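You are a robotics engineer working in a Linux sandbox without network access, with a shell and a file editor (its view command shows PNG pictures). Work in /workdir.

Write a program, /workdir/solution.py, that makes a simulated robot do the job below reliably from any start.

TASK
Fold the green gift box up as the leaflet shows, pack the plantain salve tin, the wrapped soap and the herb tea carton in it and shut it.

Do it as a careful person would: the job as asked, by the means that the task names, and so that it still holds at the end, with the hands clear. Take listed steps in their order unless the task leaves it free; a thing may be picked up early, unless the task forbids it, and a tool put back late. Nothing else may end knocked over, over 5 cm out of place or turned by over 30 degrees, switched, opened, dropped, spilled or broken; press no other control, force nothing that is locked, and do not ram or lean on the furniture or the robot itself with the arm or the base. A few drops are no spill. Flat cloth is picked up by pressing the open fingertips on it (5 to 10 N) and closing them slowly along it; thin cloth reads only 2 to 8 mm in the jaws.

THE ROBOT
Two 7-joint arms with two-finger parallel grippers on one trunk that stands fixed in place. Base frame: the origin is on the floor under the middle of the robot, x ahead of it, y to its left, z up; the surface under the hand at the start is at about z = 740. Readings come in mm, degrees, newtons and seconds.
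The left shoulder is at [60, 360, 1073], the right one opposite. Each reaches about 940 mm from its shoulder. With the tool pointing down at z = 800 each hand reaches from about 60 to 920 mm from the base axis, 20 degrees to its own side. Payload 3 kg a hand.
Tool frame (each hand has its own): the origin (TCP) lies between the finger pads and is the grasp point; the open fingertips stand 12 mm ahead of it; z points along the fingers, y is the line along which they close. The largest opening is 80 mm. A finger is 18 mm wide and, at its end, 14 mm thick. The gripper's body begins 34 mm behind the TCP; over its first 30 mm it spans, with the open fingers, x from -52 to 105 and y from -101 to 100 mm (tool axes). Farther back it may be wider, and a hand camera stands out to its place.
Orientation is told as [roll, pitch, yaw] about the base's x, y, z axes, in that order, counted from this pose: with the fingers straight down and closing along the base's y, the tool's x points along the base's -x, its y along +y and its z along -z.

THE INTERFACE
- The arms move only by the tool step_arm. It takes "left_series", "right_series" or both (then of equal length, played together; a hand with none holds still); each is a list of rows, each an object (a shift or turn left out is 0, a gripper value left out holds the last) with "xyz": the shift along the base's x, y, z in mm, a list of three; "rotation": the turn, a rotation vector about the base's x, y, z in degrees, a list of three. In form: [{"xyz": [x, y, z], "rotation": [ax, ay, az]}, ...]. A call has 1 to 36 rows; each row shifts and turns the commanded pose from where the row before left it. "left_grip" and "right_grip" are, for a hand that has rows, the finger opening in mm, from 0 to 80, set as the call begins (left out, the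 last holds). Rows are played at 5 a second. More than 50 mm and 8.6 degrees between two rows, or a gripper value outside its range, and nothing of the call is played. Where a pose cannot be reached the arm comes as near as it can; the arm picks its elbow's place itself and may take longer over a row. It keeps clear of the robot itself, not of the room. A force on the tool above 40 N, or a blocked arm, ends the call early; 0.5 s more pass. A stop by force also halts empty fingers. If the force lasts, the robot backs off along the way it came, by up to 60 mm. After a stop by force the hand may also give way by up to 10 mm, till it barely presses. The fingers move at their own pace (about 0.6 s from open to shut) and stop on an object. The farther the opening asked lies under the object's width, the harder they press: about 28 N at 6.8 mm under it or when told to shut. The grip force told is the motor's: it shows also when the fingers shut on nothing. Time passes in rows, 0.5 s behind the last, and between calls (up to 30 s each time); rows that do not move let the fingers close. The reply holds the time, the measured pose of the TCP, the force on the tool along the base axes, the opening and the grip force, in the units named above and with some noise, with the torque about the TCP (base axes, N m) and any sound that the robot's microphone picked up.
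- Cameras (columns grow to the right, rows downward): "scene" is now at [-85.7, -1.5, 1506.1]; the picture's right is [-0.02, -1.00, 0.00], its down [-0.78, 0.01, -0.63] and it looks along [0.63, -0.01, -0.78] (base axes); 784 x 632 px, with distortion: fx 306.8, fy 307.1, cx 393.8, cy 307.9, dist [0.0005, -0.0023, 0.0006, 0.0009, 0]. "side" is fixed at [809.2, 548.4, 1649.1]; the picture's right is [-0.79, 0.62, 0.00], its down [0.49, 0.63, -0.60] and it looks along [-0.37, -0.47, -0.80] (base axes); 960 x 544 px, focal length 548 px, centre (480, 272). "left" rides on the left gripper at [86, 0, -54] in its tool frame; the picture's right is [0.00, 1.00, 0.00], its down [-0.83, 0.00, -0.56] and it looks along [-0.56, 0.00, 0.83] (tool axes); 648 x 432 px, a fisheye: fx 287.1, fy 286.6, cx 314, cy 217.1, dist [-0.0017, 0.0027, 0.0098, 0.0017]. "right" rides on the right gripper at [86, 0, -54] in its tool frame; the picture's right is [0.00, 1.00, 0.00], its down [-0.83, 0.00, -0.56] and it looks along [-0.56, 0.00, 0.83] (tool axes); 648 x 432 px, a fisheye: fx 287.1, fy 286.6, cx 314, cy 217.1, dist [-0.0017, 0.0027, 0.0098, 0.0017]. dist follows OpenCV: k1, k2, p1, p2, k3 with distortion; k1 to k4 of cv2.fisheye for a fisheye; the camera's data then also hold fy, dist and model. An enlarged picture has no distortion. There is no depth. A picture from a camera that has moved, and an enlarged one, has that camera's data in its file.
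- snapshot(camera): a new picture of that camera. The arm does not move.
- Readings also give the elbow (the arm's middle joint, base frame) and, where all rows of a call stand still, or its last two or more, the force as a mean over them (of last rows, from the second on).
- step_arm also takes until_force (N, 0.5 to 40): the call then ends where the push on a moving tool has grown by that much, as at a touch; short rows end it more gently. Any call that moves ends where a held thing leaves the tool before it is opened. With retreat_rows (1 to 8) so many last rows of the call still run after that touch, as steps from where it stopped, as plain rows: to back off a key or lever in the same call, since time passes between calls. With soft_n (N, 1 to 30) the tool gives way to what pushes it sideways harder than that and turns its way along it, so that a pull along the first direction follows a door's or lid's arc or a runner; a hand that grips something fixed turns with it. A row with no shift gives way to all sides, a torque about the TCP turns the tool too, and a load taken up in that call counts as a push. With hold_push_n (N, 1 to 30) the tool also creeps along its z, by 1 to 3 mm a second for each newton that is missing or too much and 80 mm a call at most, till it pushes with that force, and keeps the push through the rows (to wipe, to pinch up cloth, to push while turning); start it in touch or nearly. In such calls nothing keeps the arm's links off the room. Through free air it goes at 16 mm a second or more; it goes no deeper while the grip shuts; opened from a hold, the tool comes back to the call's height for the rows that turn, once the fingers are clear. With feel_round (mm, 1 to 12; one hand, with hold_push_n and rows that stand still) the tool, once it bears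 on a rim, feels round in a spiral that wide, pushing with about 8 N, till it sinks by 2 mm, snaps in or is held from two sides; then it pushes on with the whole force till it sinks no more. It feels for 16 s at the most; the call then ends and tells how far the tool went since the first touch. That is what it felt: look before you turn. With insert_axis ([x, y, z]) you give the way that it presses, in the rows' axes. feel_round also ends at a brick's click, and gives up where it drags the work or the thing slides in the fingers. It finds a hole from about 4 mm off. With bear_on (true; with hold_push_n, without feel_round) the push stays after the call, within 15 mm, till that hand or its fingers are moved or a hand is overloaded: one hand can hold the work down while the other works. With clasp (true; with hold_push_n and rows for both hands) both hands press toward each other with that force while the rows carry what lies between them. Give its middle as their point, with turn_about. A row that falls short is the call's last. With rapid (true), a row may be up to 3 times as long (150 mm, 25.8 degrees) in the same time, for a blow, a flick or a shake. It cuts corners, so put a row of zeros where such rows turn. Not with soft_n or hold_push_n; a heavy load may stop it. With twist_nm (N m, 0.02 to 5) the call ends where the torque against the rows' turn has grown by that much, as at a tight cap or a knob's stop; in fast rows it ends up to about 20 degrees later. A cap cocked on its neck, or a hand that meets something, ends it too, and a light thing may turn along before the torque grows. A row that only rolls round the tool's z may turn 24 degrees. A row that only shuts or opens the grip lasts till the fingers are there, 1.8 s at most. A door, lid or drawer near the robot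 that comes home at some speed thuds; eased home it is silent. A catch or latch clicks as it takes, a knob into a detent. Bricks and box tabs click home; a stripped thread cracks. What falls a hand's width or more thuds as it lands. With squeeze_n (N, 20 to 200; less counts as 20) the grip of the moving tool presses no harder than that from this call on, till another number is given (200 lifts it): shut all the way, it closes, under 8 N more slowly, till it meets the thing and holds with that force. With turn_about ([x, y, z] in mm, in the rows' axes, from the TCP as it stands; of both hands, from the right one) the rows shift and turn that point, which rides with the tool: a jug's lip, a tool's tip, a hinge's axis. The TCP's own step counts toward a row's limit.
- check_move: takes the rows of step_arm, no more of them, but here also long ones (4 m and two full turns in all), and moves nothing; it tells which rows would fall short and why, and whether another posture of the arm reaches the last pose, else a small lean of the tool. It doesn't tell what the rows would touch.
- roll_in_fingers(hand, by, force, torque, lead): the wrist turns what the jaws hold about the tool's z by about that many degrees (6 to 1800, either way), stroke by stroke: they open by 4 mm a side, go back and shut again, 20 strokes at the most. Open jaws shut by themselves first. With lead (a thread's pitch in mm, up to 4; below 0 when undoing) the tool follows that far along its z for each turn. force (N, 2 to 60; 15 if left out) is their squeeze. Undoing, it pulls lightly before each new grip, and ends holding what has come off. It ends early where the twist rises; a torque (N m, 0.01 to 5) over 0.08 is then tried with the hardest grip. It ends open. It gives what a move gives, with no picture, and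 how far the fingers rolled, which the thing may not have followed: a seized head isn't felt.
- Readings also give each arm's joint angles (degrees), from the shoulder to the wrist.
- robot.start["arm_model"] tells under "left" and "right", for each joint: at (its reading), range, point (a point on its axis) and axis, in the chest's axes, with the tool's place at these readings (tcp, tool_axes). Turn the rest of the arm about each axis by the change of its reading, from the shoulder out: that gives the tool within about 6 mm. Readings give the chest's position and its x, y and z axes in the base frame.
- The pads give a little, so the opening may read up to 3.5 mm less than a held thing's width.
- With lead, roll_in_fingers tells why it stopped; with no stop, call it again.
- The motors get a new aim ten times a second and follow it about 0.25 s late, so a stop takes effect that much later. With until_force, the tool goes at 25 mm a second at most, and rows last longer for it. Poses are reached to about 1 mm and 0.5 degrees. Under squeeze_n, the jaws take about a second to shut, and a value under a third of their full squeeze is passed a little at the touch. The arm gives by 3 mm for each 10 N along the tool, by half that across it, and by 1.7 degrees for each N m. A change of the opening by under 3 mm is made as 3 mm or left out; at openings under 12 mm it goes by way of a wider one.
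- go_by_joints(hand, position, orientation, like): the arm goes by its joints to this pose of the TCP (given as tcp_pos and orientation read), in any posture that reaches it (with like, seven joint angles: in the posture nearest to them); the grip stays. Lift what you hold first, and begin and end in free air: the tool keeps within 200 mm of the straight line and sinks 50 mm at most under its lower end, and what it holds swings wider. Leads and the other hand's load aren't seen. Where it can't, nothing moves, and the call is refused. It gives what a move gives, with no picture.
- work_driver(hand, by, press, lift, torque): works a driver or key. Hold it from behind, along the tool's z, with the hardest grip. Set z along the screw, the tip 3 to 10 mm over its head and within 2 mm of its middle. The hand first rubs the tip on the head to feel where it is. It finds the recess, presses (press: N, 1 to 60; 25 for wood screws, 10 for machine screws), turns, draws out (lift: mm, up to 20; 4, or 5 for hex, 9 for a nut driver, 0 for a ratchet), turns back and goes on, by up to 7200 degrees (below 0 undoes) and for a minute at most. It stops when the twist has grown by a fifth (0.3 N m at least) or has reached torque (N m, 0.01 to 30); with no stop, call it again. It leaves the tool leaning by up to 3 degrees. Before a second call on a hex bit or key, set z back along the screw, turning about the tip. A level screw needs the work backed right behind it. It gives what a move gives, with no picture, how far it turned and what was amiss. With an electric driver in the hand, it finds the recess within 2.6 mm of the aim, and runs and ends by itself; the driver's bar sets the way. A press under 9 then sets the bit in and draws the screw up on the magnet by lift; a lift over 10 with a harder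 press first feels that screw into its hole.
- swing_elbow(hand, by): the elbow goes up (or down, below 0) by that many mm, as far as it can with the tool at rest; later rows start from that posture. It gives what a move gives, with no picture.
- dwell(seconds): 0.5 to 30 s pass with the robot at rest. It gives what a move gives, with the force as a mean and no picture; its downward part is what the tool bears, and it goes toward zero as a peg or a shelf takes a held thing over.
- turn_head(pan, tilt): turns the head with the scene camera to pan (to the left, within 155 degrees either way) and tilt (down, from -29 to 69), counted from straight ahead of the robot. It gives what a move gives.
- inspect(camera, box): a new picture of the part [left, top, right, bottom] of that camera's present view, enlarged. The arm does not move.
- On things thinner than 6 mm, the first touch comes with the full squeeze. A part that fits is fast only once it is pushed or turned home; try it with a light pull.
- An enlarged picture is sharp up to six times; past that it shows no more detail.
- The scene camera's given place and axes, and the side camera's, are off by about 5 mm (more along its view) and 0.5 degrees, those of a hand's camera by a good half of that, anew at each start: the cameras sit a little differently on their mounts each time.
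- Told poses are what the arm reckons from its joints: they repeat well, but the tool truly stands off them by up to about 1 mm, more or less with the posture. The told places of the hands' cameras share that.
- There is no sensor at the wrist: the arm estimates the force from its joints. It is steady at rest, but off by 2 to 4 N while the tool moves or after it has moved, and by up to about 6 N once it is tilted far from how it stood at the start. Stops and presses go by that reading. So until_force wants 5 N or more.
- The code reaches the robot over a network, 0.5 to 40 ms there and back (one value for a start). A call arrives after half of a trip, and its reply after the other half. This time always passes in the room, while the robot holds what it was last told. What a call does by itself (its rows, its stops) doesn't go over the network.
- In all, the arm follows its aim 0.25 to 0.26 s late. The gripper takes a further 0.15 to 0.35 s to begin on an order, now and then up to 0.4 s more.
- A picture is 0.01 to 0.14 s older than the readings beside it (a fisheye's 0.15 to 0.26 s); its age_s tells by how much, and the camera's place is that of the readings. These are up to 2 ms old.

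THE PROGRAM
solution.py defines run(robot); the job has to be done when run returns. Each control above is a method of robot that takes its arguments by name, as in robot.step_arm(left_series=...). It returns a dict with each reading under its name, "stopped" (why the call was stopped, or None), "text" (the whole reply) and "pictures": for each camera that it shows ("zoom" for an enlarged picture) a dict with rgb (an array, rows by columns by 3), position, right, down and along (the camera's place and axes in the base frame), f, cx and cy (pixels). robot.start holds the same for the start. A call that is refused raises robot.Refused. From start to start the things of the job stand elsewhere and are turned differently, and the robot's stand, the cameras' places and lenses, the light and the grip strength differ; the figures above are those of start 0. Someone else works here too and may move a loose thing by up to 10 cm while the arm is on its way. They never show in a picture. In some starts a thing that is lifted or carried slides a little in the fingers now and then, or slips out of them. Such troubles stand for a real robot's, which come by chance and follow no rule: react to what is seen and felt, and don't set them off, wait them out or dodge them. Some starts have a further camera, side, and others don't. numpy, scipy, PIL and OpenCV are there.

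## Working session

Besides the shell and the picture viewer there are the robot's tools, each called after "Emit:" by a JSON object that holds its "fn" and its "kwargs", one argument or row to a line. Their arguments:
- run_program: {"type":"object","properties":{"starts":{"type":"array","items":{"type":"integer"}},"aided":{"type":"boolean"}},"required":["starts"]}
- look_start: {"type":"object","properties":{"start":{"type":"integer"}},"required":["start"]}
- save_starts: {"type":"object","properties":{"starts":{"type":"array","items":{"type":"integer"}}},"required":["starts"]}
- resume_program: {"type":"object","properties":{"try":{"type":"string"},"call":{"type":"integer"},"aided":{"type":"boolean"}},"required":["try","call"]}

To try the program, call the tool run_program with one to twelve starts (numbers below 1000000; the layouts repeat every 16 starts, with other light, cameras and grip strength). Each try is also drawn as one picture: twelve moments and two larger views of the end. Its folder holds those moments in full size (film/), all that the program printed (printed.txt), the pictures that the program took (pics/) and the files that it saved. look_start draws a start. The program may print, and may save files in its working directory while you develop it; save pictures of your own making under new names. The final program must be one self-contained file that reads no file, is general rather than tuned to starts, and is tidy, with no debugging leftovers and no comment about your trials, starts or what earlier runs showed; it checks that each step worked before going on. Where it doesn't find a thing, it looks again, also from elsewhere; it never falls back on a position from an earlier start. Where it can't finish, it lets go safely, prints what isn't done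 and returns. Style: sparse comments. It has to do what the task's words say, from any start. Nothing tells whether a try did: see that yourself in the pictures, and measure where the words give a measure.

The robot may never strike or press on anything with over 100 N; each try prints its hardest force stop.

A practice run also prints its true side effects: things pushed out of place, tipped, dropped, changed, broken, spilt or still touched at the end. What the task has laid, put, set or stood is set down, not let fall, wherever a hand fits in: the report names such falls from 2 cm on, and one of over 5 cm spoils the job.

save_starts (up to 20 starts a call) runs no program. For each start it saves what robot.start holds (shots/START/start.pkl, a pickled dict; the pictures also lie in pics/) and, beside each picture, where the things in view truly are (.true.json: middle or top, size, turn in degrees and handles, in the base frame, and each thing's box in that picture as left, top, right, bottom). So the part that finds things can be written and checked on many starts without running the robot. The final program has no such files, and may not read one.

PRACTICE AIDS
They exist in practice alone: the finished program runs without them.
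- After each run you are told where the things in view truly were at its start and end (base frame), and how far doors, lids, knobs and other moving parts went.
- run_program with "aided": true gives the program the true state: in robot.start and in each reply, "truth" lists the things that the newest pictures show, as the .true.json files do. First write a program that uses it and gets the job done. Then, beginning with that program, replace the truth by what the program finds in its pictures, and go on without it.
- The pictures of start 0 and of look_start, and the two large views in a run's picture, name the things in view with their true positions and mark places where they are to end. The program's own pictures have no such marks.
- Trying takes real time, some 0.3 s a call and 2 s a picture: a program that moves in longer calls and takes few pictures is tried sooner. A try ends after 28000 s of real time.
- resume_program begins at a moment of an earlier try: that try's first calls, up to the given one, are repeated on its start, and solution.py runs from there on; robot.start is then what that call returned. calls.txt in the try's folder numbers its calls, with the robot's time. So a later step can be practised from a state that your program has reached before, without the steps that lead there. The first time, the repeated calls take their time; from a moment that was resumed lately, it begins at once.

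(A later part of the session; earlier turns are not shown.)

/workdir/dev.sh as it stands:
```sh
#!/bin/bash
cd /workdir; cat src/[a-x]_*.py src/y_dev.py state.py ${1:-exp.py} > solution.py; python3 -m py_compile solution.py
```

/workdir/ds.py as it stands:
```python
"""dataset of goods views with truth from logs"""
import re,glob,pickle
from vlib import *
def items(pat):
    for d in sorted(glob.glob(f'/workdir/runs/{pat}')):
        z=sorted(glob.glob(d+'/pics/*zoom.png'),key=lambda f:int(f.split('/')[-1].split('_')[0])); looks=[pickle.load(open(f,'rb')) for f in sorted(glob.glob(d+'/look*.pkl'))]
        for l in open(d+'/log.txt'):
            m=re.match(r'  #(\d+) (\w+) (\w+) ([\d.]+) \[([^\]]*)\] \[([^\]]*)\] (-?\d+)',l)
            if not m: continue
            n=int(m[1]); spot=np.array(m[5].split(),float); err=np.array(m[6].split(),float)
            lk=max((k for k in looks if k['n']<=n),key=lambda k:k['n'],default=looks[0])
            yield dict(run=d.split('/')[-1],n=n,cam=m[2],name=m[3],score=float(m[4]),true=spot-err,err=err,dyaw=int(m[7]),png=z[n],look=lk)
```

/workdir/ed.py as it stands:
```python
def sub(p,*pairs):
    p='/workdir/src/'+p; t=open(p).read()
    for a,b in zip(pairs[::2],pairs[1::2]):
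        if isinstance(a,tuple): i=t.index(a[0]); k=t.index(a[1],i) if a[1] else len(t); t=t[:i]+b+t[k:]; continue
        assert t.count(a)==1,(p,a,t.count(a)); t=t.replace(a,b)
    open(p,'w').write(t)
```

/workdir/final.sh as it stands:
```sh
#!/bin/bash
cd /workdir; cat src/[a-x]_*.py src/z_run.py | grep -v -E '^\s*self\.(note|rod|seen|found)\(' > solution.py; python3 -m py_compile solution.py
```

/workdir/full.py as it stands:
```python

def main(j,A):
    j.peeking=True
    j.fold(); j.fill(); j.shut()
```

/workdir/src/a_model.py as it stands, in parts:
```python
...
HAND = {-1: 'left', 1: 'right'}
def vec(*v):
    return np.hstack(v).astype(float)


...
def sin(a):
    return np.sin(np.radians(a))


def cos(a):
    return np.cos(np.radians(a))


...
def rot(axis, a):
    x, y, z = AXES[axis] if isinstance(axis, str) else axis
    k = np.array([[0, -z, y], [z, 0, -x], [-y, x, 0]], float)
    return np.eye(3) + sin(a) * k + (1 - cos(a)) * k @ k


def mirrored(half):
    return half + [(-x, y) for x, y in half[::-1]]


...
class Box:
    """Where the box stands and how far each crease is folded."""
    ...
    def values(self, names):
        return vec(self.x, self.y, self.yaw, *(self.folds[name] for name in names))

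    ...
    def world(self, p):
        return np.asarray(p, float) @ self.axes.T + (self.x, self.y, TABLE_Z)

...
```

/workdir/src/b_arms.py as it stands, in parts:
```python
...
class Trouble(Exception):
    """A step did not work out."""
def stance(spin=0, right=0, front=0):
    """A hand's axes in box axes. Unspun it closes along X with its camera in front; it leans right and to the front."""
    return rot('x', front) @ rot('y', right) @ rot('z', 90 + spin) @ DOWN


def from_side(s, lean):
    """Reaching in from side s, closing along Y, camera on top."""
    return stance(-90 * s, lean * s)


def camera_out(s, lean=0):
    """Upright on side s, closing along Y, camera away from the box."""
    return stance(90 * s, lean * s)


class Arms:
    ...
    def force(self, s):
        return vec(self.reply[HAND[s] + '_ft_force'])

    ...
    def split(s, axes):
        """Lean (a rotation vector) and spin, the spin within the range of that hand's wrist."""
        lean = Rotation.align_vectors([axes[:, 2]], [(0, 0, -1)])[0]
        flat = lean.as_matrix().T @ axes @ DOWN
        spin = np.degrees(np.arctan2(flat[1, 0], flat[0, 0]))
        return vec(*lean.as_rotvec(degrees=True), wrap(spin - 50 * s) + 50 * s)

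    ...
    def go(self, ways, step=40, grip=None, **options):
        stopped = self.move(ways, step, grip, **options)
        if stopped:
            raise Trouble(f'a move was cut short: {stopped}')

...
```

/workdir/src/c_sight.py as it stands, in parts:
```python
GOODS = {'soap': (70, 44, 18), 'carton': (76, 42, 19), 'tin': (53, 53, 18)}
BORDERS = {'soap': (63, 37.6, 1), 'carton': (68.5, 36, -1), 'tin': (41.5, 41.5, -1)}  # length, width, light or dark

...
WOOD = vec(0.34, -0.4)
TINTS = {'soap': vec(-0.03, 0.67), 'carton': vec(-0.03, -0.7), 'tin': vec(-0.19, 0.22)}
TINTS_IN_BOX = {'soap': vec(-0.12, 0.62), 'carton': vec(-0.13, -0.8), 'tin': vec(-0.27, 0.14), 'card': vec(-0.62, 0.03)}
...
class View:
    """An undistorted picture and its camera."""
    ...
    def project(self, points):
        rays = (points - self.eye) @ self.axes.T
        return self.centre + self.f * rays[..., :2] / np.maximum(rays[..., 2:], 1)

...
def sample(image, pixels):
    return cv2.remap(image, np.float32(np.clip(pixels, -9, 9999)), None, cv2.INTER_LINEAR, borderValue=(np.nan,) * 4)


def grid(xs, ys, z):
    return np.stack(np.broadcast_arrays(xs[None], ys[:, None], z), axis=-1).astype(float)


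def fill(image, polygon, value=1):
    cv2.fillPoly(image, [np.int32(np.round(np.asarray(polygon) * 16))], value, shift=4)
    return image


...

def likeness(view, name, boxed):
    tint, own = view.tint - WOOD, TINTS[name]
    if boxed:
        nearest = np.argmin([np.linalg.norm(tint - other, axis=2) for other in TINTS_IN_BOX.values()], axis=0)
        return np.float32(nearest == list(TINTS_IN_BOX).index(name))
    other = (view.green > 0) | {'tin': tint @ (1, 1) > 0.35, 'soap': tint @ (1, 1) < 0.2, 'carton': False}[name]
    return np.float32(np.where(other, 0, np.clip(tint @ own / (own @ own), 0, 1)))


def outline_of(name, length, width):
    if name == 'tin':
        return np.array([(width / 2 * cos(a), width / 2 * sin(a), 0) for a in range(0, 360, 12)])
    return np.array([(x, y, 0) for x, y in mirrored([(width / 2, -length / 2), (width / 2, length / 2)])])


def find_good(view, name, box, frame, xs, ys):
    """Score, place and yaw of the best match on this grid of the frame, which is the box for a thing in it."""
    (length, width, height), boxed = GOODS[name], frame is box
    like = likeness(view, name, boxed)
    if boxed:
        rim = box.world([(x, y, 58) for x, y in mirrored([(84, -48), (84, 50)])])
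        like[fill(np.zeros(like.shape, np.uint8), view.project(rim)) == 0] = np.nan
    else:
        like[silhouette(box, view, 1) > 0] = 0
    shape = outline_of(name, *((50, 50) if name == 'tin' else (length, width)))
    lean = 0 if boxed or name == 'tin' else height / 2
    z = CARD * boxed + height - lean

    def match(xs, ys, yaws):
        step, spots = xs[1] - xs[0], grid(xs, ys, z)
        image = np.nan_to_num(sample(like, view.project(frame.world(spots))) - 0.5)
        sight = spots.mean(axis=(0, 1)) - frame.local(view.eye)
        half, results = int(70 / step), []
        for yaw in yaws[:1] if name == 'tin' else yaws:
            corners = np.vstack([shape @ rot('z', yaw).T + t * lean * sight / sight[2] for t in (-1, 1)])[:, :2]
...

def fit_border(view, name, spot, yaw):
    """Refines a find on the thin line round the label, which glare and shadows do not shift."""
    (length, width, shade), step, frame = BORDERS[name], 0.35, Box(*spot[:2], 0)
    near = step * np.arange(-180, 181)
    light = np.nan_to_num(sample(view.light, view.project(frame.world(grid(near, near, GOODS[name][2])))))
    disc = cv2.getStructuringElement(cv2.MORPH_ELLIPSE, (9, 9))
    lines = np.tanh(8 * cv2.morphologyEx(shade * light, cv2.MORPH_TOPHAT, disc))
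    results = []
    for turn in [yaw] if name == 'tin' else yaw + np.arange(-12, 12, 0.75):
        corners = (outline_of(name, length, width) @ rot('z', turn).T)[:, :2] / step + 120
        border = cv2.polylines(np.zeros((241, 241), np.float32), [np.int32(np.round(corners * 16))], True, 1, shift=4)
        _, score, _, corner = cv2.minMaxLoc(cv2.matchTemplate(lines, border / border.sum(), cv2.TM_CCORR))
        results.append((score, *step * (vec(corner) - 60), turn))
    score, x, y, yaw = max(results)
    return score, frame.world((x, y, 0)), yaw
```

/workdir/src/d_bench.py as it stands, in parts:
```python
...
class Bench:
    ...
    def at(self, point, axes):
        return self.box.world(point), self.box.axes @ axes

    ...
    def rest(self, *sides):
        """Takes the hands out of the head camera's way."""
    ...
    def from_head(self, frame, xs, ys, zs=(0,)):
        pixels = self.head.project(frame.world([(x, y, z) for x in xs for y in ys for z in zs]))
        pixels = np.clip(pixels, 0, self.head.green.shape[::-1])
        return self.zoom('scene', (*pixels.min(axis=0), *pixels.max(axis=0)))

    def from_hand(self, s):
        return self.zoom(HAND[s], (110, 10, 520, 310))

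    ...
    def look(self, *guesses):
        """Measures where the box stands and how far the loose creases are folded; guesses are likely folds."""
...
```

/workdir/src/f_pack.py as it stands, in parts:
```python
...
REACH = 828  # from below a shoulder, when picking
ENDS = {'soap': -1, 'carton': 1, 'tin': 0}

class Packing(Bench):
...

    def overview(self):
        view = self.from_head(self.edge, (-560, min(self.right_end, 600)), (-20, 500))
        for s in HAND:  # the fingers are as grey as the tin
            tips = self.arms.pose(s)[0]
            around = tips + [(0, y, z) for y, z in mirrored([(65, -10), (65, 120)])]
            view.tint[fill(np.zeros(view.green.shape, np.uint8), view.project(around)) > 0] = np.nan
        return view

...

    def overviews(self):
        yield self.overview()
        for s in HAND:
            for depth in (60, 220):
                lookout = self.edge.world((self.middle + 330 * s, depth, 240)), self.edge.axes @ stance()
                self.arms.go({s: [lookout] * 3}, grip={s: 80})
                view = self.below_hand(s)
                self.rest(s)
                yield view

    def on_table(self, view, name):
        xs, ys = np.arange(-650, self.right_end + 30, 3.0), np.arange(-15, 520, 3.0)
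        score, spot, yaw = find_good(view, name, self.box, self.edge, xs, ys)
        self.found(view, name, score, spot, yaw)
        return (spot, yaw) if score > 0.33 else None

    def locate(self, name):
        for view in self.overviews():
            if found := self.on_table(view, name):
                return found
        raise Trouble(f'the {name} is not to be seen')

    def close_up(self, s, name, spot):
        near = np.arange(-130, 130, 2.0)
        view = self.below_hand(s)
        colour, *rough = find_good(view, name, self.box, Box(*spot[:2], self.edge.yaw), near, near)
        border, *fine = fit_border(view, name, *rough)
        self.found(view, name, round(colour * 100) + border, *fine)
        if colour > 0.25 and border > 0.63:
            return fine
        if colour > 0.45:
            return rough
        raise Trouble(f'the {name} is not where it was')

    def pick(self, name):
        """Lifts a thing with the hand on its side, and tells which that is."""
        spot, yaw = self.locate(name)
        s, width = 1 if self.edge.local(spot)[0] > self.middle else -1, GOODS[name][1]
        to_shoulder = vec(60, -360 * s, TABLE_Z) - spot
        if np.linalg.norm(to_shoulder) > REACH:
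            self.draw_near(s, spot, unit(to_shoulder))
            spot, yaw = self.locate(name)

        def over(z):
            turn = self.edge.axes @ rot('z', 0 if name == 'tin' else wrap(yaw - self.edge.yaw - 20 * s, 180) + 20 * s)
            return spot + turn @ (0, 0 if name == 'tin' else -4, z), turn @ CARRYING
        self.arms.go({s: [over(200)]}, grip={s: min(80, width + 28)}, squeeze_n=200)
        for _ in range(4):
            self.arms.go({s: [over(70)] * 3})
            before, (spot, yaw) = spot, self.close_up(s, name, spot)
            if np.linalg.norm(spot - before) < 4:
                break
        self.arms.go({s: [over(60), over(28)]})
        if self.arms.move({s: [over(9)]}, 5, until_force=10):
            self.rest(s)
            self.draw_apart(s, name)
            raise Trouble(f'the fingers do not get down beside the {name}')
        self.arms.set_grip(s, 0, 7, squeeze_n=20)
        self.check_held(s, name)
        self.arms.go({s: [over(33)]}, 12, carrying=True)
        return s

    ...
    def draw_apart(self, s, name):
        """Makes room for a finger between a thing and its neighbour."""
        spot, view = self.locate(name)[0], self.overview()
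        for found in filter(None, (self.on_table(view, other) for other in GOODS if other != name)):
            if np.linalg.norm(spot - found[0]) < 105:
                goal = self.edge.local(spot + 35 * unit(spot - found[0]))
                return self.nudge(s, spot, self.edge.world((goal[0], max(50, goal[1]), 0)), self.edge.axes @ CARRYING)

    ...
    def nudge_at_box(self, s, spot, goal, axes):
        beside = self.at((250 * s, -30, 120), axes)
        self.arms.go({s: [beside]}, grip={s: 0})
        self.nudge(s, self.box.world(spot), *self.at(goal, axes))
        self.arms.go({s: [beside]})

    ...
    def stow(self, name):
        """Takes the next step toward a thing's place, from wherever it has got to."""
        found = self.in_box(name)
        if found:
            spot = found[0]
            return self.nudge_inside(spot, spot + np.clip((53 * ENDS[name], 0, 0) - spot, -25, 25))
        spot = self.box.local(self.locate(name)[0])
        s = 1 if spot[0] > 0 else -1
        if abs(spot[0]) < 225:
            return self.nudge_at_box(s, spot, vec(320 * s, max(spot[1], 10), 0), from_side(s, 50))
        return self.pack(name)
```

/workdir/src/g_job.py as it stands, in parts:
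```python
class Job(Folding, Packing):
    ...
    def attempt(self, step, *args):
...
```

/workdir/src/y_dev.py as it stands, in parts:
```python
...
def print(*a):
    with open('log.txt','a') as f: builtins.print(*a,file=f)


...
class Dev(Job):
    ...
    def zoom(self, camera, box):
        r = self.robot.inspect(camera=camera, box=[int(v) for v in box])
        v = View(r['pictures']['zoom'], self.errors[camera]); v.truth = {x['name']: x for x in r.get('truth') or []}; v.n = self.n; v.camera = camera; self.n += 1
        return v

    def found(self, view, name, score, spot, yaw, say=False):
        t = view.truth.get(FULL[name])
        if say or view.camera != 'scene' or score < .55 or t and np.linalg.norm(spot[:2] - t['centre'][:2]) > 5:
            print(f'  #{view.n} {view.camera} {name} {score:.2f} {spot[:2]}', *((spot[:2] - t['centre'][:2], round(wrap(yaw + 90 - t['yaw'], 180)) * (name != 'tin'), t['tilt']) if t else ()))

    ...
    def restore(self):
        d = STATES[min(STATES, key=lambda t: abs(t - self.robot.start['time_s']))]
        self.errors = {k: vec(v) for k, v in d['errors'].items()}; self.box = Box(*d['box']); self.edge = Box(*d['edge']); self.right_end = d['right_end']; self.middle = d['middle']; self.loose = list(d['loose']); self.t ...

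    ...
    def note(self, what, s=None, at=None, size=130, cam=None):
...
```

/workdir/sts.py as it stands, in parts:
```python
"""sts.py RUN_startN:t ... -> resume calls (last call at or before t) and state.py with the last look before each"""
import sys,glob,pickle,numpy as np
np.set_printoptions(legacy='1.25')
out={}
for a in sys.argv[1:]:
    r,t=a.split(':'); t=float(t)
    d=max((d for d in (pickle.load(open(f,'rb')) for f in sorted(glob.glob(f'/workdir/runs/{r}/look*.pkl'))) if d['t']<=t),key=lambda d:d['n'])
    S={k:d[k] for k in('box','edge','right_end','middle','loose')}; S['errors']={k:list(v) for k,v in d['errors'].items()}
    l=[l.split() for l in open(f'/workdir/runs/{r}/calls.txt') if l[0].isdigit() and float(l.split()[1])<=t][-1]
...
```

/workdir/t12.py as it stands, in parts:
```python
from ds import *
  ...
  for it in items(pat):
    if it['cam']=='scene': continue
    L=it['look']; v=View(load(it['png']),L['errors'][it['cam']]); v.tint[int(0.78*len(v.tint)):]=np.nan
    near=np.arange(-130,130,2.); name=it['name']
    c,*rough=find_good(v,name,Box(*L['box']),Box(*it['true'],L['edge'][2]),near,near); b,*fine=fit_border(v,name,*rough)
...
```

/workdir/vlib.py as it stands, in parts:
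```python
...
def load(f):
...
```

```bash
cd /workdir && python3 - <<'E'
from ed import sub
sub('c_sight.py',
"BORDERS = {'soap': (63, 37.6, 1), 'carton': (68.5, 36, -1), 'tin': (41.5, 41.5, -1)}  # length, width, light or dark",
"BORDERS = {'soap': (63, 37.6, 1), 'carton': (68.5, 36, -1)}  # of the labels: length, width, light or dark",
"TINTS = {'soap': vec(-0.03, 0.67), 'carton': vec(-0.03, -0.7), 'tin': vec(-0.19, 0.22)}","TINTS = {'soap': vec(-0.03, 0.67), 'carton': vec(-0.03, -0.7)}",
("def likeness(","def outline_of"),
'''def likeness(view, name, boxed):
    tint, card = view.tint - WOOD, view.green > 0
    if boxed:
        nearest = np.argmin([np.linalg.norm(tint - other, axis=2) for other in TINTS_IN_BOX.values()], axis=0)
        return np.float32((nearest == list(TINTS_IN_BOX).index(name)) & ~card)
    own, grey = TINTS[name], name == 'soap' and tint.sum(axis=2) < 0.2
    return np.float32(np.where(card | grey, 0, np.clip(tint @ own / (own @ own), 0, 1)))


''',
("def outline_of","def find_good"),
'''def rectangle(length, width):
    return np.array([(x, y, 0) for x, y in mirrored([(width / 2, -length / 2), (width / 2, length / 2)])])


''',
"    shape = outline_of(name, *((50, 50) if name == 'tin' else (length, width)))\n    lean = 0 if boxed or name == 'tin' else height / 2\n",
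"    disc = np.array([(25 * cos(a), 25 * sin(a), 0) for a in range(0, 360, 12)])\n    shape = disc if name == 'tin' else rectangle(length, width)\n    lean = 0 if boxed else height / 2\n",
'"""Score, place and yaw of the best match on this grid of the frame, which is the box for a thing in it."""',
'"""Score, place and yaw of the best match by colour on this grid of the frame, the box for a thing in it."""',
("def fit_border",None),
'''def thin_lines(view, spots, shade, width, gain):
    light = np.nan_to_num(sample(view.light, view.project(spots)))
    disc = cv2.getStructuringElement(cv2.MORPH_ELLIPSE, (width, width))
    return np.tanh(gain * cv2.morphologyEx(shade * light, cv2.MORPH_TOPHAT, disc))


def find_tin(view, frame, xs, ys):
    """By the ring on its label, since wood in the sun is as pale as the tin."""
    xs, ys = (np.arange(v[0], v[-1], 0.5) for v in (xs, ys))
    lines = thin_lines(view, frame.world(grid(xs, ys, GOODS['tin'][2])), -1, 7, 16)
    radius = 0.5 * np.hypot(*np.mgrid[-48:49, -48:49])
    ring, blank = abs(radius - 20.75) < 0.4, abs(radius - 18.2) < 0.5
    _, score, _, (i, j) = cv2.minMaxLoc(cv2.filter2D(lines, -1, ring / ring.sum() - blank / blank.sum()))
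    return score, frame.world((xs[i], ys[j], 0)), frame.yaw


def fit_border(view, name, spot, yaw):
    """Refines the find of a block on the thin line round its label, which glare and shadows do not shift."""
    (length, width, shade), step, frame = BORDERS[name], 0.35, Box(*spot[:2], 0)
    near = step * np.arange(-180, 181)
    lines = thin_lines(view, frame.world(grid(near, near, GOODS[name][2])), shade, 9, 8)
    results = []
    for turn in yaw + np.arange(-12, 12, 0.75):
        corners = (rectangle(length, width) @ rot('z', turn).T)[:, :2] / step + 120
        border = cv2.polylines(np.zeros((241, 241), np.float32), [np.int32(np.round(corners * 16))], True, 1, shift=4)
        _, score, _, corner = cv2.minMaxLoc(cv2.matchTemplate(lines, border / border.sum(), cv2.TM_CCORR))
        results.append((score, *step * (vec(corner) - 60), turn))
    score, x, y, yaw = max(results)
    return score, frame.world((x, y, 0)), yaw
''')
sub('f_pack.py',
("    def overview(self)","    def pick(self"),
'''    def overviews(self):
        for xs in ((-560, min(self.right_end, 600)), (-560, -110), (-200, 250), (160, 600)):
            yield self.from_head(self.edge, xs, (-20, 500))
        for s in HAND:
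            for depth in (60, 220):
                lookout = self.edge.world((self.middle + 330 * s, depth, 240)), self.edge.axes @ stance()
                self.arms.go({s: [lookout] * 3}, grip={s: 80})
                view = self.from_hand(s)
                self.rest(s)
                yield view

    def on_table(self, view, name, frame, xs=AROUND, ys=AROUND):
        tin = name == 'tin'
        score, spot, yaw = find_tin(view, frame, xs, ys) if tin else find_good(view, name, self.box, frame, xs, ys)
        self.found(view, name, score, spot, yaw)
        return (spot, yaw) if score > (0.47 if tin else 0.3) else None

    def locate(self, name):
        xs, ys = np.arange(-650, self.right_end + 30, 3.0), np.arange(-15, 520, 3.0)
        for view in self.overviews():
            if found := self.on_table(view, name, self.edge, xs, ys):
                return found
        raise Trouble(f'the {name} is not to be seen')

    def close_up(self, s, name, spot):
        view = self.from_hand(s)
        found = self.on_table(view, name, Box(*spot[:2], self.edge.yaw))
        if not found:
            raise Trouble(f'the {name} is not where it was')
        if name in BORDERS:
            score, *refined = fit_border(view, name, *found)
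            self.found(view, name, score, *refined)
            if score > 0.63:
                return refined
        return found

''',
"ENDS = {","AROUND = np.arange(-150, 150, 2.0)\nENDS = {",
"""        spot, view = self.locate(name)[0], self.overview()
        for found in filter(None, (self.on_table(view, other) for other in GOODS if other != name)):
""","""        spot = self.locate(name)[0]
        frame = Box(*spot[:2], self.edge.yaw)
        view = self.from_head(frame, (-200, 200), (-200, 200))
        for found in filter(None, (self.on_table(view, other, frame) for other in GOODS if other != name)):
""")
sub('y_dev.py',"if say or view.camera != 'scene' or score < .55 or t and","if name == 'tin' and not say and score < .4 and view.camera == 'scene' and view.f < 900: return\n        if say or view.camera != 'scene' or score < (.7 if name == 'tin' else .55) or t and")
E
cat > t10.py <<'E'
from ds import *
import time
# blocks: true and best false score in head overviews
R=[]
for d in sorted(glob.glob('runs/08[358]*')+glob.glob('runs/079*')):
    z=sorted(glob.glob(d+'/pics/*zoom.png'),key=lambda f:int(f.split('/')[-1].split('_')[0])); L=pickle.load(open(sorted(glob.glob(d+'/look*.pkl'))[0],'rb'))
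    edge=Box(*L['edge']); box=Box(*L['box']); xs, ys = np.arange(-650, L['right_end']+30, 3.0), np.arange(-15, 520, 3.0); row=[]
    for name in ('soap','carton'):
        v=View(load(z[L['n']+1]),L['errors']['scene']); s,spot,_=find_good(v,name,box,edge,xs,ys)
        v.tint[cv2.circle(np.zeros(v.green.shape,np.uint8),tuple(v.project(spot+(0,0,9)).astype(int).tolist()),38,1,-1)>0]=WOOD
        row+=[s,find_good(v,name,box,edge,xs,ys)[0]]
    t=time.time(); row+=[find_tin(v,edge,xs,ys)[0],time.time()-t]; R.append(row)
np.set_printoptions(precision=2); print(np.percentile(R,[0,5,50,95,100],axis=0).T)
E
python3 t10.py; python3 sts.py 088_start69:741.15
cat > exp.py <<'E'

def main(j,A):
    j.restore()
    j.fill()
E
./dev.sh exp.py
```

```text
[[0.85 0.86 0.88 0.9  0.91]
 [0.15 0.15 0.15 0.15 0.38]
 [0.59 0.63 0.75 0.8  0.83]
 [0.13 0.15 0.15 0.16 0.16]
 [0.14 0.18 0.28 0.54 0.64]
 [0.15 0.17 0.19 0.31 0.32]]
088_start69 ['447', '741.1', 's', 'inspect']
```

Emit:
{"fn": "resume_program", "kwargs": {
  "try": "088_start69",
  "call": 447,
  "aided": true
}}

```text
start 69: the program ran to its end; ended at 924 s after 94 calls; force stops 0; side effects: none; picture: runs/091_start69/film.png
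truly, at the start (base frame, mm): green gift box middle [497.0, 36.0, 741.0], turned -107.0 degrees; plantain salve tin middle [661.0, 234.0, 749.0], turned 105.0 degrees; green gift box inside top [501.0, 35.0, 743.0], turned -107.0 degrees; wrapped soap middle [765.0, 247.0, 749.0], turned -108.0 degrees; herb tea carton middle [661.0, -198.0, 749.0], turned 42.0 degrees; green gift box right back ear middle [541.0, -95.0, 741.0], turned to 0.0 degrees (shut 90.0, open 0.0); green gift box right wall top middle [453.0, -111.0, 741.0], turned to 0.0 degrees (shut 90.0, open 0.0); green gift box right outer wall middle [462.0, -80.0, 741.0], turned to -0.0 degrees (shut 90.0, open 0.0); green gift box right inner wall middle [444.0, -141.0, 741.0], turned to 0.0 degrees (shut 90.0, open 0.0); green gift box right lid wing middle [622.0, -109.0, 741.0], turned to 0.0 degrees (shut 90.0, open 0.0); green gift box right front ear middle [389.0, -49.0, 741.0], turned to -0.0 degrees (shut 90.0, open 0.0); green gift box back wall middle [575.0, 13.0, 741.0], turned to -0.0 degrees (shut 90.0, open 0.0); green gift box lid middle [651.0, -10.0, 741.0], turned to -0.0 degrees (shut 90.0, open 0.0); green gift box left inner wall middle [551.0, 214.0, 741.0], turned to 0.0 degrees (shut 90.0, open 0.0); green gift box left wall top middle [542.0, 184.0, 741.0], turned to 0.0 degrees (shut 90.0, open 0.0); green gift box front wall middle [420.0, 60.0, 741.0], turned to -0.0 degrees (shut 90.0, open 0.0)
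truly, at the end (base frame, mm): green gift box middle [439.0, 0.0, 742.0], turned -89.0 degrees; plantain salve tin middle [546.0, 337.0, 749.0], turned 82.0 degrees; green gift box inside top [443.0, 0.0, 743.0], turned -89.0 degrees; wrapped soap middle [440.0, 53.0, 752.0], turned 178.0 degrees; herb tea carton middle [439.0, -116.0, 749.0], turned 1.0 degrees; green gift box left lid wing middle [487.0, 104.0, 850.0], turned to 0.2 degrees (shut 90.0, open 0.0); green gift box right lid wing middle [490.0, -102.0, 850.0], turned to 1.3 degrees (shut 90.0, open 0.0); green gift box right wall top middle [441.0, -90.0, 798.0], turned to 94.9 degrees (shut 90.0, open 0.0); green gift box left wall top middle [438.0, 90.0, 799.0], turned to 89.8 degrees (shut 90.0, open 0.0); green gift box right outer wall middle [441.0, -93.0, 770.0], turned to 89.6 degrees (shut 90.0, open 0.0); green gift box left outer wall middle [438.0, 94.0, 770.0], turned to 89.5 degrees (shut 90.0, open 0.0); green gift box left back ear middle [467.0, 91.0, 769.0], turned to 89.4 degrees (shut 90.0, open 0.0); green gift box right back ear middle [470.0, -89.0, 769.0], turned to 89.5 degrees (shut 90.0, open 0.0); green gift box right inner wall middle [441.0, -87.0, 770.0], turned to 85.5 degrees (shut 90.0, open 0.0); green gift box left inner wall middle [438.0, 87.0, 771.0], turned to 89.5 degrees (shut 90.0, open 0.0); green gift box right front ear middle [411.0, -90.0, 768.0], turned to 89.5 degrees (shut 90.0, open 0.0)
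truly, parts that move: green gift box right back ear turns from 90 (shut) to 0 (open) degrees: 0 at the start, 0 to 89.5 on the way, 89.5 at the end; green gift box right wall top turns from 90 (shut) to 0 (open) degrees: 0 at the start, 0 to 94.9 on the way, 94.9 at the end; green gift box right outer wall turns from 90 (shut) to 0 (open) degrees: -0 at the start, -0 to 89.7 on the way, 89.6 at the end; green gift box right inner wall turns from 90 (shut) to 0 (open) degrees: 0 at the start, 0 to 89.7 on the way, 85.5 at the end; green gift box right lid wing turns from 90 (shut) to 0 (open) degrees: 0 at the start, 0 to 1.3 on the way, 1.3 at the end; green gift box right front ear turns from 90 (shut) to 0 (open) degrees: -0 at the start, -0 to 89.5 on the way, 89.5 at the end; green gift box back wall turns from 90 (shut) to 0 (open) degrees: -0 at the start, -0 to 89.5 on the way, 89.5 at the end; green gift box lid turns from 90 (shut) to 0 (open) degrees: -0 at the start, -0 to 4.7 on the way, 3.9 at the end
the carton does not get into the box ['fill:1399']
```

```bash
cd /workdir && for d in runs/091*; do echo == $d; head -40 $d/log.txt | cut -c1-140; done
```

```text
== runs/091_start69
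  #0 scene soap 0.68 [440.4  52.1] [ 0.4 -0.9] 1 0
[759.8] ! ['nudge_at_box:1279', 'nudge:1269'] stopped in row 19 (left hand): the force on the tool changed by as much as was asked; the 
[776.4] #1 Box(440.4,-0.4,-89.3) sh0.91 [ 1.4 -0.4 -0.3] lid=3 topR=90/95 innerR=90/86
   # in soap[-53   2  12]-3/0 carton[117  -1   9]1/0
  #2 scene soap 0.68 [441.1  52.3] [ 1.1 -0.7] 0 0
  #3 scene soap 0.68 [441.1  52.3] [ 1.1 -0.7] 0 0
  #4 scene carton 0.17 [394.6  38.9] [-45.4 155.9] 89 0
  #5 scene carton 0.76 [ 441.9 -122.2] [ 1.9 -5.2] -3 0
[786.6] ! ['nudge_at_box:1279', 'nudge:1269'] stopped in row 15 (right hand): the force on the tool changed by as much as was asked; the
[805.6] #6 Box(440.4,-0.4,-89.3) sh0.91 [ 1.4 -0.4 -0.3] lid=3 topR=90/95 innerR=90/86
   # in soap[-53   2  12]-3/0 carton[117  -1   9]1/0
  #7 scene carton 0.17 [395.3 -11.9] [-44.7 105.1] 89 0
  #8 scene carton 0.17 [395.1   5.9] [-44.9 122.9] 89 0
  #9 scene carton 0.76 [ 441.9 -122.2] [ 1.9 -5.2] -3 0
[815.6] ! ['nudge_at_box:1279', 'nudge:1269'] stopped in row 15 (right hand): the force on the tool changed by as much as was asked; the
[834.6] #10 Box(440.5,-0.4,-89.3) sh0.91 [ 1.5 -0.4 -0.3] lid=3 topR=90/95 innerR=90/86
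   # in soap[-53   2  12]-3/0 carton[116  -2   9]0/0
  #11 scene carton 0.17 [395.2   2. ] [-43.8 118. ] 90 0
  #12 scene carton 0.17 [461.7 109.1] [ 22.7 225.1] 0 0
  #13 scene carton 0.73 [ 441.1 -121.5] [ 2.1 -5.5] -2 0
[844.4] ! ['nudge_at_box:1279', 'nudge:1269'] stopped in row 14 (right hand): the force on the tool changed by as much as was asked; the
[864.2] #14 Box(440.5,-0.5,-89.4) sh0.91 [ 1.5 -0.5 -0.4] lid=3 topR=90/95 innerR=90/86
   # in soap[-53   2  12]-3/0 carton[116  -2   9]0/0
  #15 scene carton 0.17 [395.2  -8.6] [-43.8 107.4] 90 0
  #16 scene carton 0.17 [394.7  40.5] [-44.3 156.5] 90 0
  #17 scene carton 0.73 [ 441.1 -121.5] [ 2.1 -5.5] -2 0
[873.9] ! ['nudge_at_box:1279', 'nudge:1269'] stopped in row 15 (right hand): the force on the tool changed by as much as was asked; the
[893.4] #18 Box(440.5,-0.4,-89.3) sh0.91 [ 1.5 -0.4 -0.3] lid=3 topR=90/95 innerR=90/86
   # in soap[-53   2  12]-3/0 carton[116  -2   9]0/0
  #19 scene carton 0.17 [395.2   4. ] [-43.8 120. ] 90 0
  #20 scene carton 0.17 [461.7 109.1] [ 22.7 225.1] 0 0
  #21 scene carton 0.73 [ 441.8 -121.5] [ 2.8 -5.5] -2 0
[904.0] ! ['nudge_at_box:1279', 'nudge:1269'] stopped in row 15 (right hand): the force on the tool changed by as much as was asked; the
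[923.0] #22 Box(440.5,-0.4,-89.3) sh0.91 [ 1.5 -0.4 -0.3] lid=3 topR=90/95 innerR=90/86
   # in soap[-53   2  12]-3/0 carton[116  -2   9]0/0
  #23 scene carton 0.17 [395.2   1.5] [-43.8 117.5] 90 0
  #24 scene carton 0.17 [395.  12.] [-44. 128.] 90 0
the carton does not get into the box ['fill:1399']
[923] fail: l p[-400.2   44.   240. ] e[-0.2 -0.1  0. ] F[-0.4  0.3 -0.3] g0.0 q[ -4 -15  -2 148  -1  47  -5]
[923] fail: r p[399.6  34.8 240.1] e[-0.4 -0.1  0.1] F[1.4 0.4 0.1] g0.0 q[ -4 -15  -1 148   0  47  -5]
```

```bash
cd /workdir && cat > exp.py <<'E'

def main(j,A):
    j.restore(); j.peeking=True
    for lean in (50,42,35,28):
        ax=from_side(1,lean)
        A.go({1:[j.at(p,ax) for p in ((250,-30,120),(123,0,85),(123,0,40))]},grip={1:0})
        o=[]
        for z in (34,28,26,24,23,22,21,20,19,18):
            A.go({1:[j.at((123,0,z),ax)]*3},2)
            F=A.force(1)@j.box.axes; M=vec(A.reply['right_moment'])@j.box.axes
            o.append(f'{z}:{F[0]:.0f},{F[2]:.0f},{M[0]:.1f},{M[1]:.1f}')
            if F[2]>12: break
        print(lean,*o); j.note('at',1,(130,0,30),110,'side' if 'side' in j.robot.start['text'] else 'scene')
        A.go({1:[j.at((123,0,85),ax)]})
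E
./dev.sh exp.py
```

```text
(no output)
```

Emit:
{"fn": "resume_program", "kwargs": {
  "try": "088_start69",
  "call": 447,
  "aided": true
}}

```text
start 69: the program ran to its end; ended at 797 s after 46 calls; force stops 1, the hardest at 40 N; side effects: none; picture: runs/092_start69/film.png
truly, at the start (base frame, mm): green gift box middle [497.0, 36.0, 741.0], turned -107.0 degrees; plantain salve tin middle [661.0, 234.0, 749.0], turned 105.0 degrees; green gift box inside top [501.0, 35.0, 743.0], turned -107.0 degrees; wrapped soap middle [765.0, 247.0, 749.0], turned -108.0 degrees; herb tea carton middle [661.0, -198.0, 749.0], turned 42.0 degrees; green gift box right back ear middle [541.0, -95.0, 741.0], turned to 0.0 degrees (shut 90.0, open 0.0); green gift box right wall top middle [453.0, -111.0, 741.0], turned to 0.0 degrees (shut 90.0, open 0.0); green gift box right outer wall middle [462.0, -80.0, 741.0], turned to -0.0 degrees (shut 90.0, open 0.0); green gift box right inner wall middle [444.0, -141.0, 741.0], turned to 0.0 degrees (shut 90.0, open 0.0); green gift box right lid wing middle [622.0, -109.0, 741.0], turned to 0.0 degrees (shut 90.0, open 0.0); green gift box right front ear middle [389.0, -49.0, 741.0], turned to -0.0 degrees (shut 90.0, open 0.0); green gift box back wall middle [575.0, 13.0, 741.0], turned to -0.0 degrees (shut 90.0, open 0.0); green gift box lid middle [651.0, -10.0, 741.0], turned to -0.0 degrees (shut 90.0, open 0.0); green gift box left inner wall middle [551.0, 214.0, 741.0], turned to 0.0 degrees (shut 90.0, open 0.0); green gift box left wall top middle [542.0, 184.0, 741.0], turned to 0.0 degrees (shut 90.0, open 0.0); green gift box front wall middle [420.0, 60.0, 741.0], turned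 to -0.0 degrees (shut 90.0, open 0.0)
truly, at the end (base frame, mm): green gift box middle [439.0, 1.0, 741.0], turned -89.0 degrees; plantain salve tin middle [546.0, 337.0, 749.0], turned 82.0 degrees; green gift box inside top [443.0, 1.0, 743.0], turned -89.0 degrees; wrapped soap middle [440.0, 53.0, 752.0], turned 178.0 degrees; herb tea carton middle [440.0, -118.0, 749.0], turned 2.0 degrees; green gift box right wall top middle [441.0, -90.0, 799.0], turned to 89.6 degrees (shut 90.0, open 0.0); green gift box right lid wing middle [490.0, -101.0, 850.0], turned to 1.3 degrees (shut 90.0, open 0.0); green gift box right outer wall middle [441.0, -93.0, 770.0], turned to 89.5 degrees (shut 90.0, open 0.0); green gift box right inner wall middle [441.0, -86.0, 771.0], turned to 89.7 degrees (shut 90.0, open 0.0); green gift box right back ear middle [470.0, -89.0, 769.0], turned to 89.4 degrees (shut 90.0, open 0.0); green gift box right front ear middle [411.0, -90.0, 768.0], turned to 89.5 degrees (shut 90.0, open 0.0); green gift box lid middle [488.0, 1.0, 849.0], turned to 4.7 degrees (shut 90.0, open 0.0); green gift box front wall middle [387.0, 0.0, 770.0], turned to 90.6 degrees (shut 90.0, open 0.0); green gift box back wall middle [492.0, 2.0, 770.0], turned to 89.4 degrees (shut 90.0, open 0.0); green gift box tuck flap middle [483.0, 1.0, 925.0], turned to 0.0 degrees (shut 90.0, open 0.0); green gift box left wall top middle [438.0, 91.0, 799.0], turned to 89.8 degrees (shut 90.0, open 0.0)
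truly, parts that move: green gift box right back ear turns from 90 (shut) to 0 (open) degrees: 0 at the start, 0 to 89.4 on the way, 89.4 at the end; green gift box right wall top turns from 90 (shut) to 0 (open) degrees: 0 at the start, 0 to 89.6 on the way, 89.6 at the end; green gift box right outer wall turns from 90 (shut) to 0 (open) degrees: -0 at the start, -0 to 89.5 on the way, 89.5 at the end; green gift box right inner wall turns from 90 (shut) to 0 (open) degrees: 0 at the start, 0 to 89.7 on the way, 89.7 at the end; green gift box right lid wing turns from 90 (shut) to 0 (open) degrees: 0 at the start, 0 to 1.3 on the way, 1.3 at the end; green gift box right front ear turns from 90 (shut) to 0 (open) degrees: -0 at the start, -0 to 89.5 on the way, 89.5 at the end; green gift box back wall turns from 90 (shut) to 0 (open) degrees: -0 at the start, -0 to 89.4 on the way, 89.4 at the end; green gift box lid turns from 90 (shut) to 0 (open) degrees: -0 at the start, -0 to 4.7 on the way, 4.7 at the end
```

```bash
cd /workdir && for d in runs/092*; do head -20 $d/log.txt | cut -c1-240; done
```

```text
50 34:1,1,-0.1,0.1 28:-0,0,-0.3,-0.0 26:0,0,-0.3,0.1 24:2,11,-0.3,0.3 23:1,9,-0.3,0.1 22:1,12,-0.3,0.1
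[755] at: r p[123.2   0.4  25.3] e[0.2 0.4 3.3] F[ 0.7  1.  12.4] g0.0 outerR=90 innerR=90 topR=90 beR=89 feR=90 wingR=1 back=89 front=91 lid=5 innerL=90 box[-1.  -1.3  1. ] yaw0.3 tilt0 soap[-52   2  12]-3/0 carton[119  -1   9]1/0
42 34:0,0,-0.0,0.0 28:0,-0,-0.2,0.2 26:0,1,-0.3,0.1 24:2,5,-0.2,0.0 23:2,6,-0.2,0.0 22:2,9,-0.2,0.0 21:2,12,-0.2,0.0
[767] at: r p[124.   -0.8  24.6] e[ 1.  -0.8  3.6] F[ 2.3 -2.  12.3] g0.4  box[-1.  -1.3  1. ] yaw0.3 tilt0 soap[-52   2  12]-3/0 carton[119  -1   9]1/0
35 34:1,-0,-0.3,0.1 28:0,0,-0.4,-0.1 26:-0,0,-0.2,-0.0 24:0,2,-0.4,0.2 23:0,5,-0.4,0.2 22:1,8,-0.4,0.2 21:1,11,-0.5,0.2 20:1,14,-0.5,0.2
[780] at: r p[123.2  -0.9  23.7] e[ 0.2 -0.9  3.7] F[ 0.7 -0.5 14.3] g0.0  box[-1.  -1.3  1. ] yaw0.3 tilt0 soap[-52   2  12]-3/0 carton[119  -1   9]1/0
[789.0] ! ['run:1528', 'main:1543'] stopped in row 3 (right hand): the force on the tool passed its limit at 40 N (the reading
28 34:3,-1,-0.2,0.2 28:2,1,-0.3,0.2 26:1,0,-0.1,-0.0 24:1,-0,-0.3,0.0 23:1,1,-0.3,0.2 22:3,6,-0.3,0.1 21:1,7,-0.3,0.1 20:1,9,-0.3,0.1 19:1,12,-0.3,0.1
[796] at: r p[123.5  -0.1  23.2] e[ 0.5 -0.1  4.2] F[ 1.  -0.9 12.5] g0.4  box[-1.  -1.3  1. ] yaw0.3 tilt0 soap[-52   2  12]-3/0 carton[119  -1   9]1/0
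```

```bash
cd /workdir && python3 - <<'E'
from ed import sub
sub('f_pack.py',
"""            return self.nudge_at_box(s, spot, vec(320 * s, max(spot[1], 10), 0), from_side(s, 50))
""","""            axes = camera_out(s, 4) if abs(spot[0]) > 190 else stance(front=7)  # clear of the lid's wing
            return self.nudge_at_box(s, spot, vec(320 * s, spot[1], 0), axes)
""")
E
cat > exp.py <<'E'

def main(j,A):
    j.restore()
    for name in ('carton','carton','tin'):
        j.attempt(j.stow,name); j.look()
E
./dev.sh exp.py
```

```text
(no output)
```

Emit:
{"fn": "resume_program", "kwargs": {
  "try": "088_start69",
  "call": 447,
  "aided": true
}}

```text
start 69: the program ran to its end; ended at 828 s after 60 calls; force stops 0; side effects: none; picture: runs/093_start69/film.png
truly, at the start (base frame, mm): green gift box middle [497.0, 36.0, 741.0], turned -107.0 degrees; plantain salve tin middle [661.0, 234.0, 749.0], turned 105.0 degrees; green gift box inside top [501.0, 35.0, 743.0], turned -107.0 degrees; wrapped soap middle [765.0, 247.0, 749.0], turned -108.0 degrees; herb tea carton middle [661.0, -198.0, 749.0], turned 42.0 degrees; green gift box right back ear middle [541.0, -95.0, 741.0], turned to 0.0 degrees (shut 90.0, open 0.0); green gift box right wall top middle [453.0, -111.0, 741.0], turned to 0.0 degrees (shut 90.0, open 0.0); green gift box right outer wall middle [462.0, -80.0, 741.0], turned to -0.0 degrees (shut 90.0, open 0.0); green gift box right inner wall middle [444.0, -141.0, 741.0], turned to 0.0 degrees (shut 90.0, open 0.0); green gift box right lid wing middle [622.0, -109.0, 741.0], turned to 0.0 degrees (shut 90.0, open 0.0); green gift box right front ear middle [389.0, -49.0, 741.0], turned to -0.0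 degrees (shut 90.0, open 0.0); green gift box back wall middle [575.0, 13.0, 741.0], turned to -0.0 degrees (shut 90.0, open 0.0); green gift box lid middle [651.0, -10.0, 741.0], turned to -0.0 degrees (shut 90.0, open 0.0); green gift box left inner wall middle [551.0, 214.0, 741.0], turned to 0.0 degrees (shut 90.0, open 0.0); green gift box left wall top middle [542.0, 184.0, 741.0], turned to 0.0 degrees (shut 90.0, open 0.0); green gift box front wall middle [420.0, 60.0, 741.0], turned to -0.0 degrees (shut 90.0, open 0.0)
truly, at the end (base frame, mm): green gift box middle [439.0, 1.0, 741.0], turned -89.0 degrees; plantain salve tin middle [435.0, 0.0, 752.0], turned 79.0 degrees; green gift box inside top [443.0, 1.0, 743.0], turned -89.0 degrees; wrapped soap middle [440.0, 53.0, 752.0], turned 178.0 degrees; herb tea carton middle [443.0, -53.0, 752.0], turned 4.0 degrees; green gift box left lid wing middle [487.0, 104.0, 850.0], turned to 0.2 degrees (shut 90.0, open 0.0); green gift box right lid wing middle [490.0, -101.0, 850.0], turned to 1.0 degrees (shut 90.0, open 0.0); green gift box left wall top middle [438.0, 91.0, 799.0], turned to 89.8 degrees (shut 90.0, open 0.0); green gift box right wall top middle [441.0, -90.0, 799.0], turned to 89.6 degrees (shut 90.0, open 0.0); green gift box left outer wall middle [437.0, 94.0, 770.0], turned to 89.5 degrees (shut 90.0, open 0.0); green gift box left back ear middle [467.0, 91.0, 769.0], turned to 89.4 degrees (shut 90.0, open 0.0); green gift box right outer wall middle [441.0, -93.0, 770.0], turned to 89.5 degrees (shut 90.0, open 0.0); green gift box right back ear middle [471.0, -89.0, 769.0], turned to 89.4 degrees (shut 90.0, open 0.0); green gift box left inner wall middle [438.0, 87.0,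 771.0], turned to 89.5 degrees (shut 90.0, open 0.0); green gift box right inner wall middle [441.0, -86.0, 771.0], turned to 89.7 degrees (shut 90.0, open 0.0); green gift box left front ear middle [408.0, 90.0, 768.0], turned to 89.5 degrees (shut 90.0, open 0.0)
truly, parts that move: green gift box right back ear turns from 90 (shut) to 0 (open) degrees: 0 at the start, 0 to 89.4 on the way, 89.4 at the end; green gift box right wall top turns from 90 (shut) to 0 (open) degrees: 0 at the start, 0 to 89.6 on the way, 89.6 at the end; green gift box right outer wall turns from 90 (shut) to 0 (open) degrees: -0 at the start, -0 to 89.5 on the way, 89.5 at the end; green gift box right inner wall turns from 90 (shut) to 0 (open) degrees: 0 at the start, 0 to 89.7 on the way, 89.7 at the end; green gift box right lid wing turns from 90 (shut) to 0 (open) degrees: 0 at the start, 0 to 1.3 on the way, 1 at the end; green gift box right front ear turns from 90 (shut) to 0 (open) degrees: -0 at the start, -0 to 89.5 on the way, 89.5 at the end; green gift box back wall turns from 90 (shut) to 0 (open) degrees: -0 at the start, -0 to 89.4 on the way, 89.4 at the end; green gift box lid turns from 90 (shut) to 0 (open) degrees: -0 at the start, -0 to 4.7 on the way, 4.7 at the end
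```

```bash
cd /workdir && for d in runs/093*; do head -30 $d/log.txt | cut -c1-130; done
```

```text
  #0 scene carton 0.17 [466.7 109. ] [ 26.7 226. ] -1 0
  #1 scene carton 0.76 [ 441.9 -122.2] [ 1.9 -5.2] -3 0
[750.4] ! ['nudge_at_box:1279', 'nudge:1269'] stopped in row 17 (right hand): the force on the tool changed by as much as was aske
[768.0] #2 Box(440.5,-0.0,-89.2) sh0.90 [ 1.5 -1.  -0.2] lid=3
   # in soap[-52   2  12]-3/0
  #3 scene carton 0.17 [395.4 -16.8] [-47.6 283.2] 89 0
  #4 scene carton 0.68 [ 449.1 -300.5] [ 6.1 -0.5] -2 0
  #5 scene carton 0.68 [ 449.1 -300.5] [ 6.1 -0.5] -2 0
  #6 right carton 0.58 [ 457.7 -299.3] [14.7  0.7] 3 0
  #6 right carton 0.90 [ 443.  -299.6] [0.  0.4] 0 0
  #7 right carton 0.57 [ 459.2 -300. ] [16.2 -0. ] -3 0
  #7 right carton 0.92 [ 443.1 -299.7] [0.1 0.3] 0 0
[780] held carton: r p[300.3  -5.    8.7] e[ 0.5  0.3 -0.3] F[ 2.2  1.8 -0.6] g40.2
[801.4] #8 Box(440.4,0.0,-89.2) sh0.90 [ 1.4 -1.  -0.2] lid=3
   # in soap[-52   2  12]-3/0 carton[53  3 12]3/0
  #9 scene tin 0.10 [469.7 108.5] [ -76.3 -228.5] 0 0
  #14 left tin 0.94 [548.4 338.4] [2.4 1.4] 0 0
[812] held tin: l p[-337.2  112.7    8.8] e[-0.3  0.2 -0.2] F[ 0.9 -1.2 -1.8] g51.9
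[827.9] #15 Box(440.4,0.0,-89.2) sh0.90 [ 1.4 -1.  -0.2] lid=3
   # in soap[-52   2  12]-3/0 tin[ 1 -4 12]0/0 carton[54  3 12]3/0
```

```bash
cd /workdir && python3 - <<'E'
from ed import sub
sub('c_sight.py',"near = step * np.arange(-180, 181)","near = step * np.arange(-200, 201)","vec(corner) - 60)","vec(corner) - 80)")
E
sed -i "s/if it\['cam'\]=='scene': continue/if it['cam']=='scene' or it['name']=='tin': continue/; s/; v.tint\[int(0.78\*len(v.tint)):\]=np.nan//; s/-130,130/-150,150/" t12.py; timeout 500 python3 t12.py '08[58]*' '079*'; cp -r src keep/src_093; ./final.sh; awk 'length>120' solution.py; ./dev.sh full.py
```

```text
085_start58 18 carton 0.81 0.87 11.2 82.87
088_start67 18 carton 0.78 0.68 1.8 78.68
088_start67 89 carton 0.73 0.57 1.1 72.58
soap 62 [[0.8, 0.83, 0.85, 0.9], [0.72, 0.8, 0.89, 0.96], [0.2, 0.32, 0.87, 2.05]]
carton 68 [[0.47, 0.57, 0.76, 0.85], [0.57, 0.78, 0.88, 0.98], [0.11, 0.42, 0.87, 11.19]]
```

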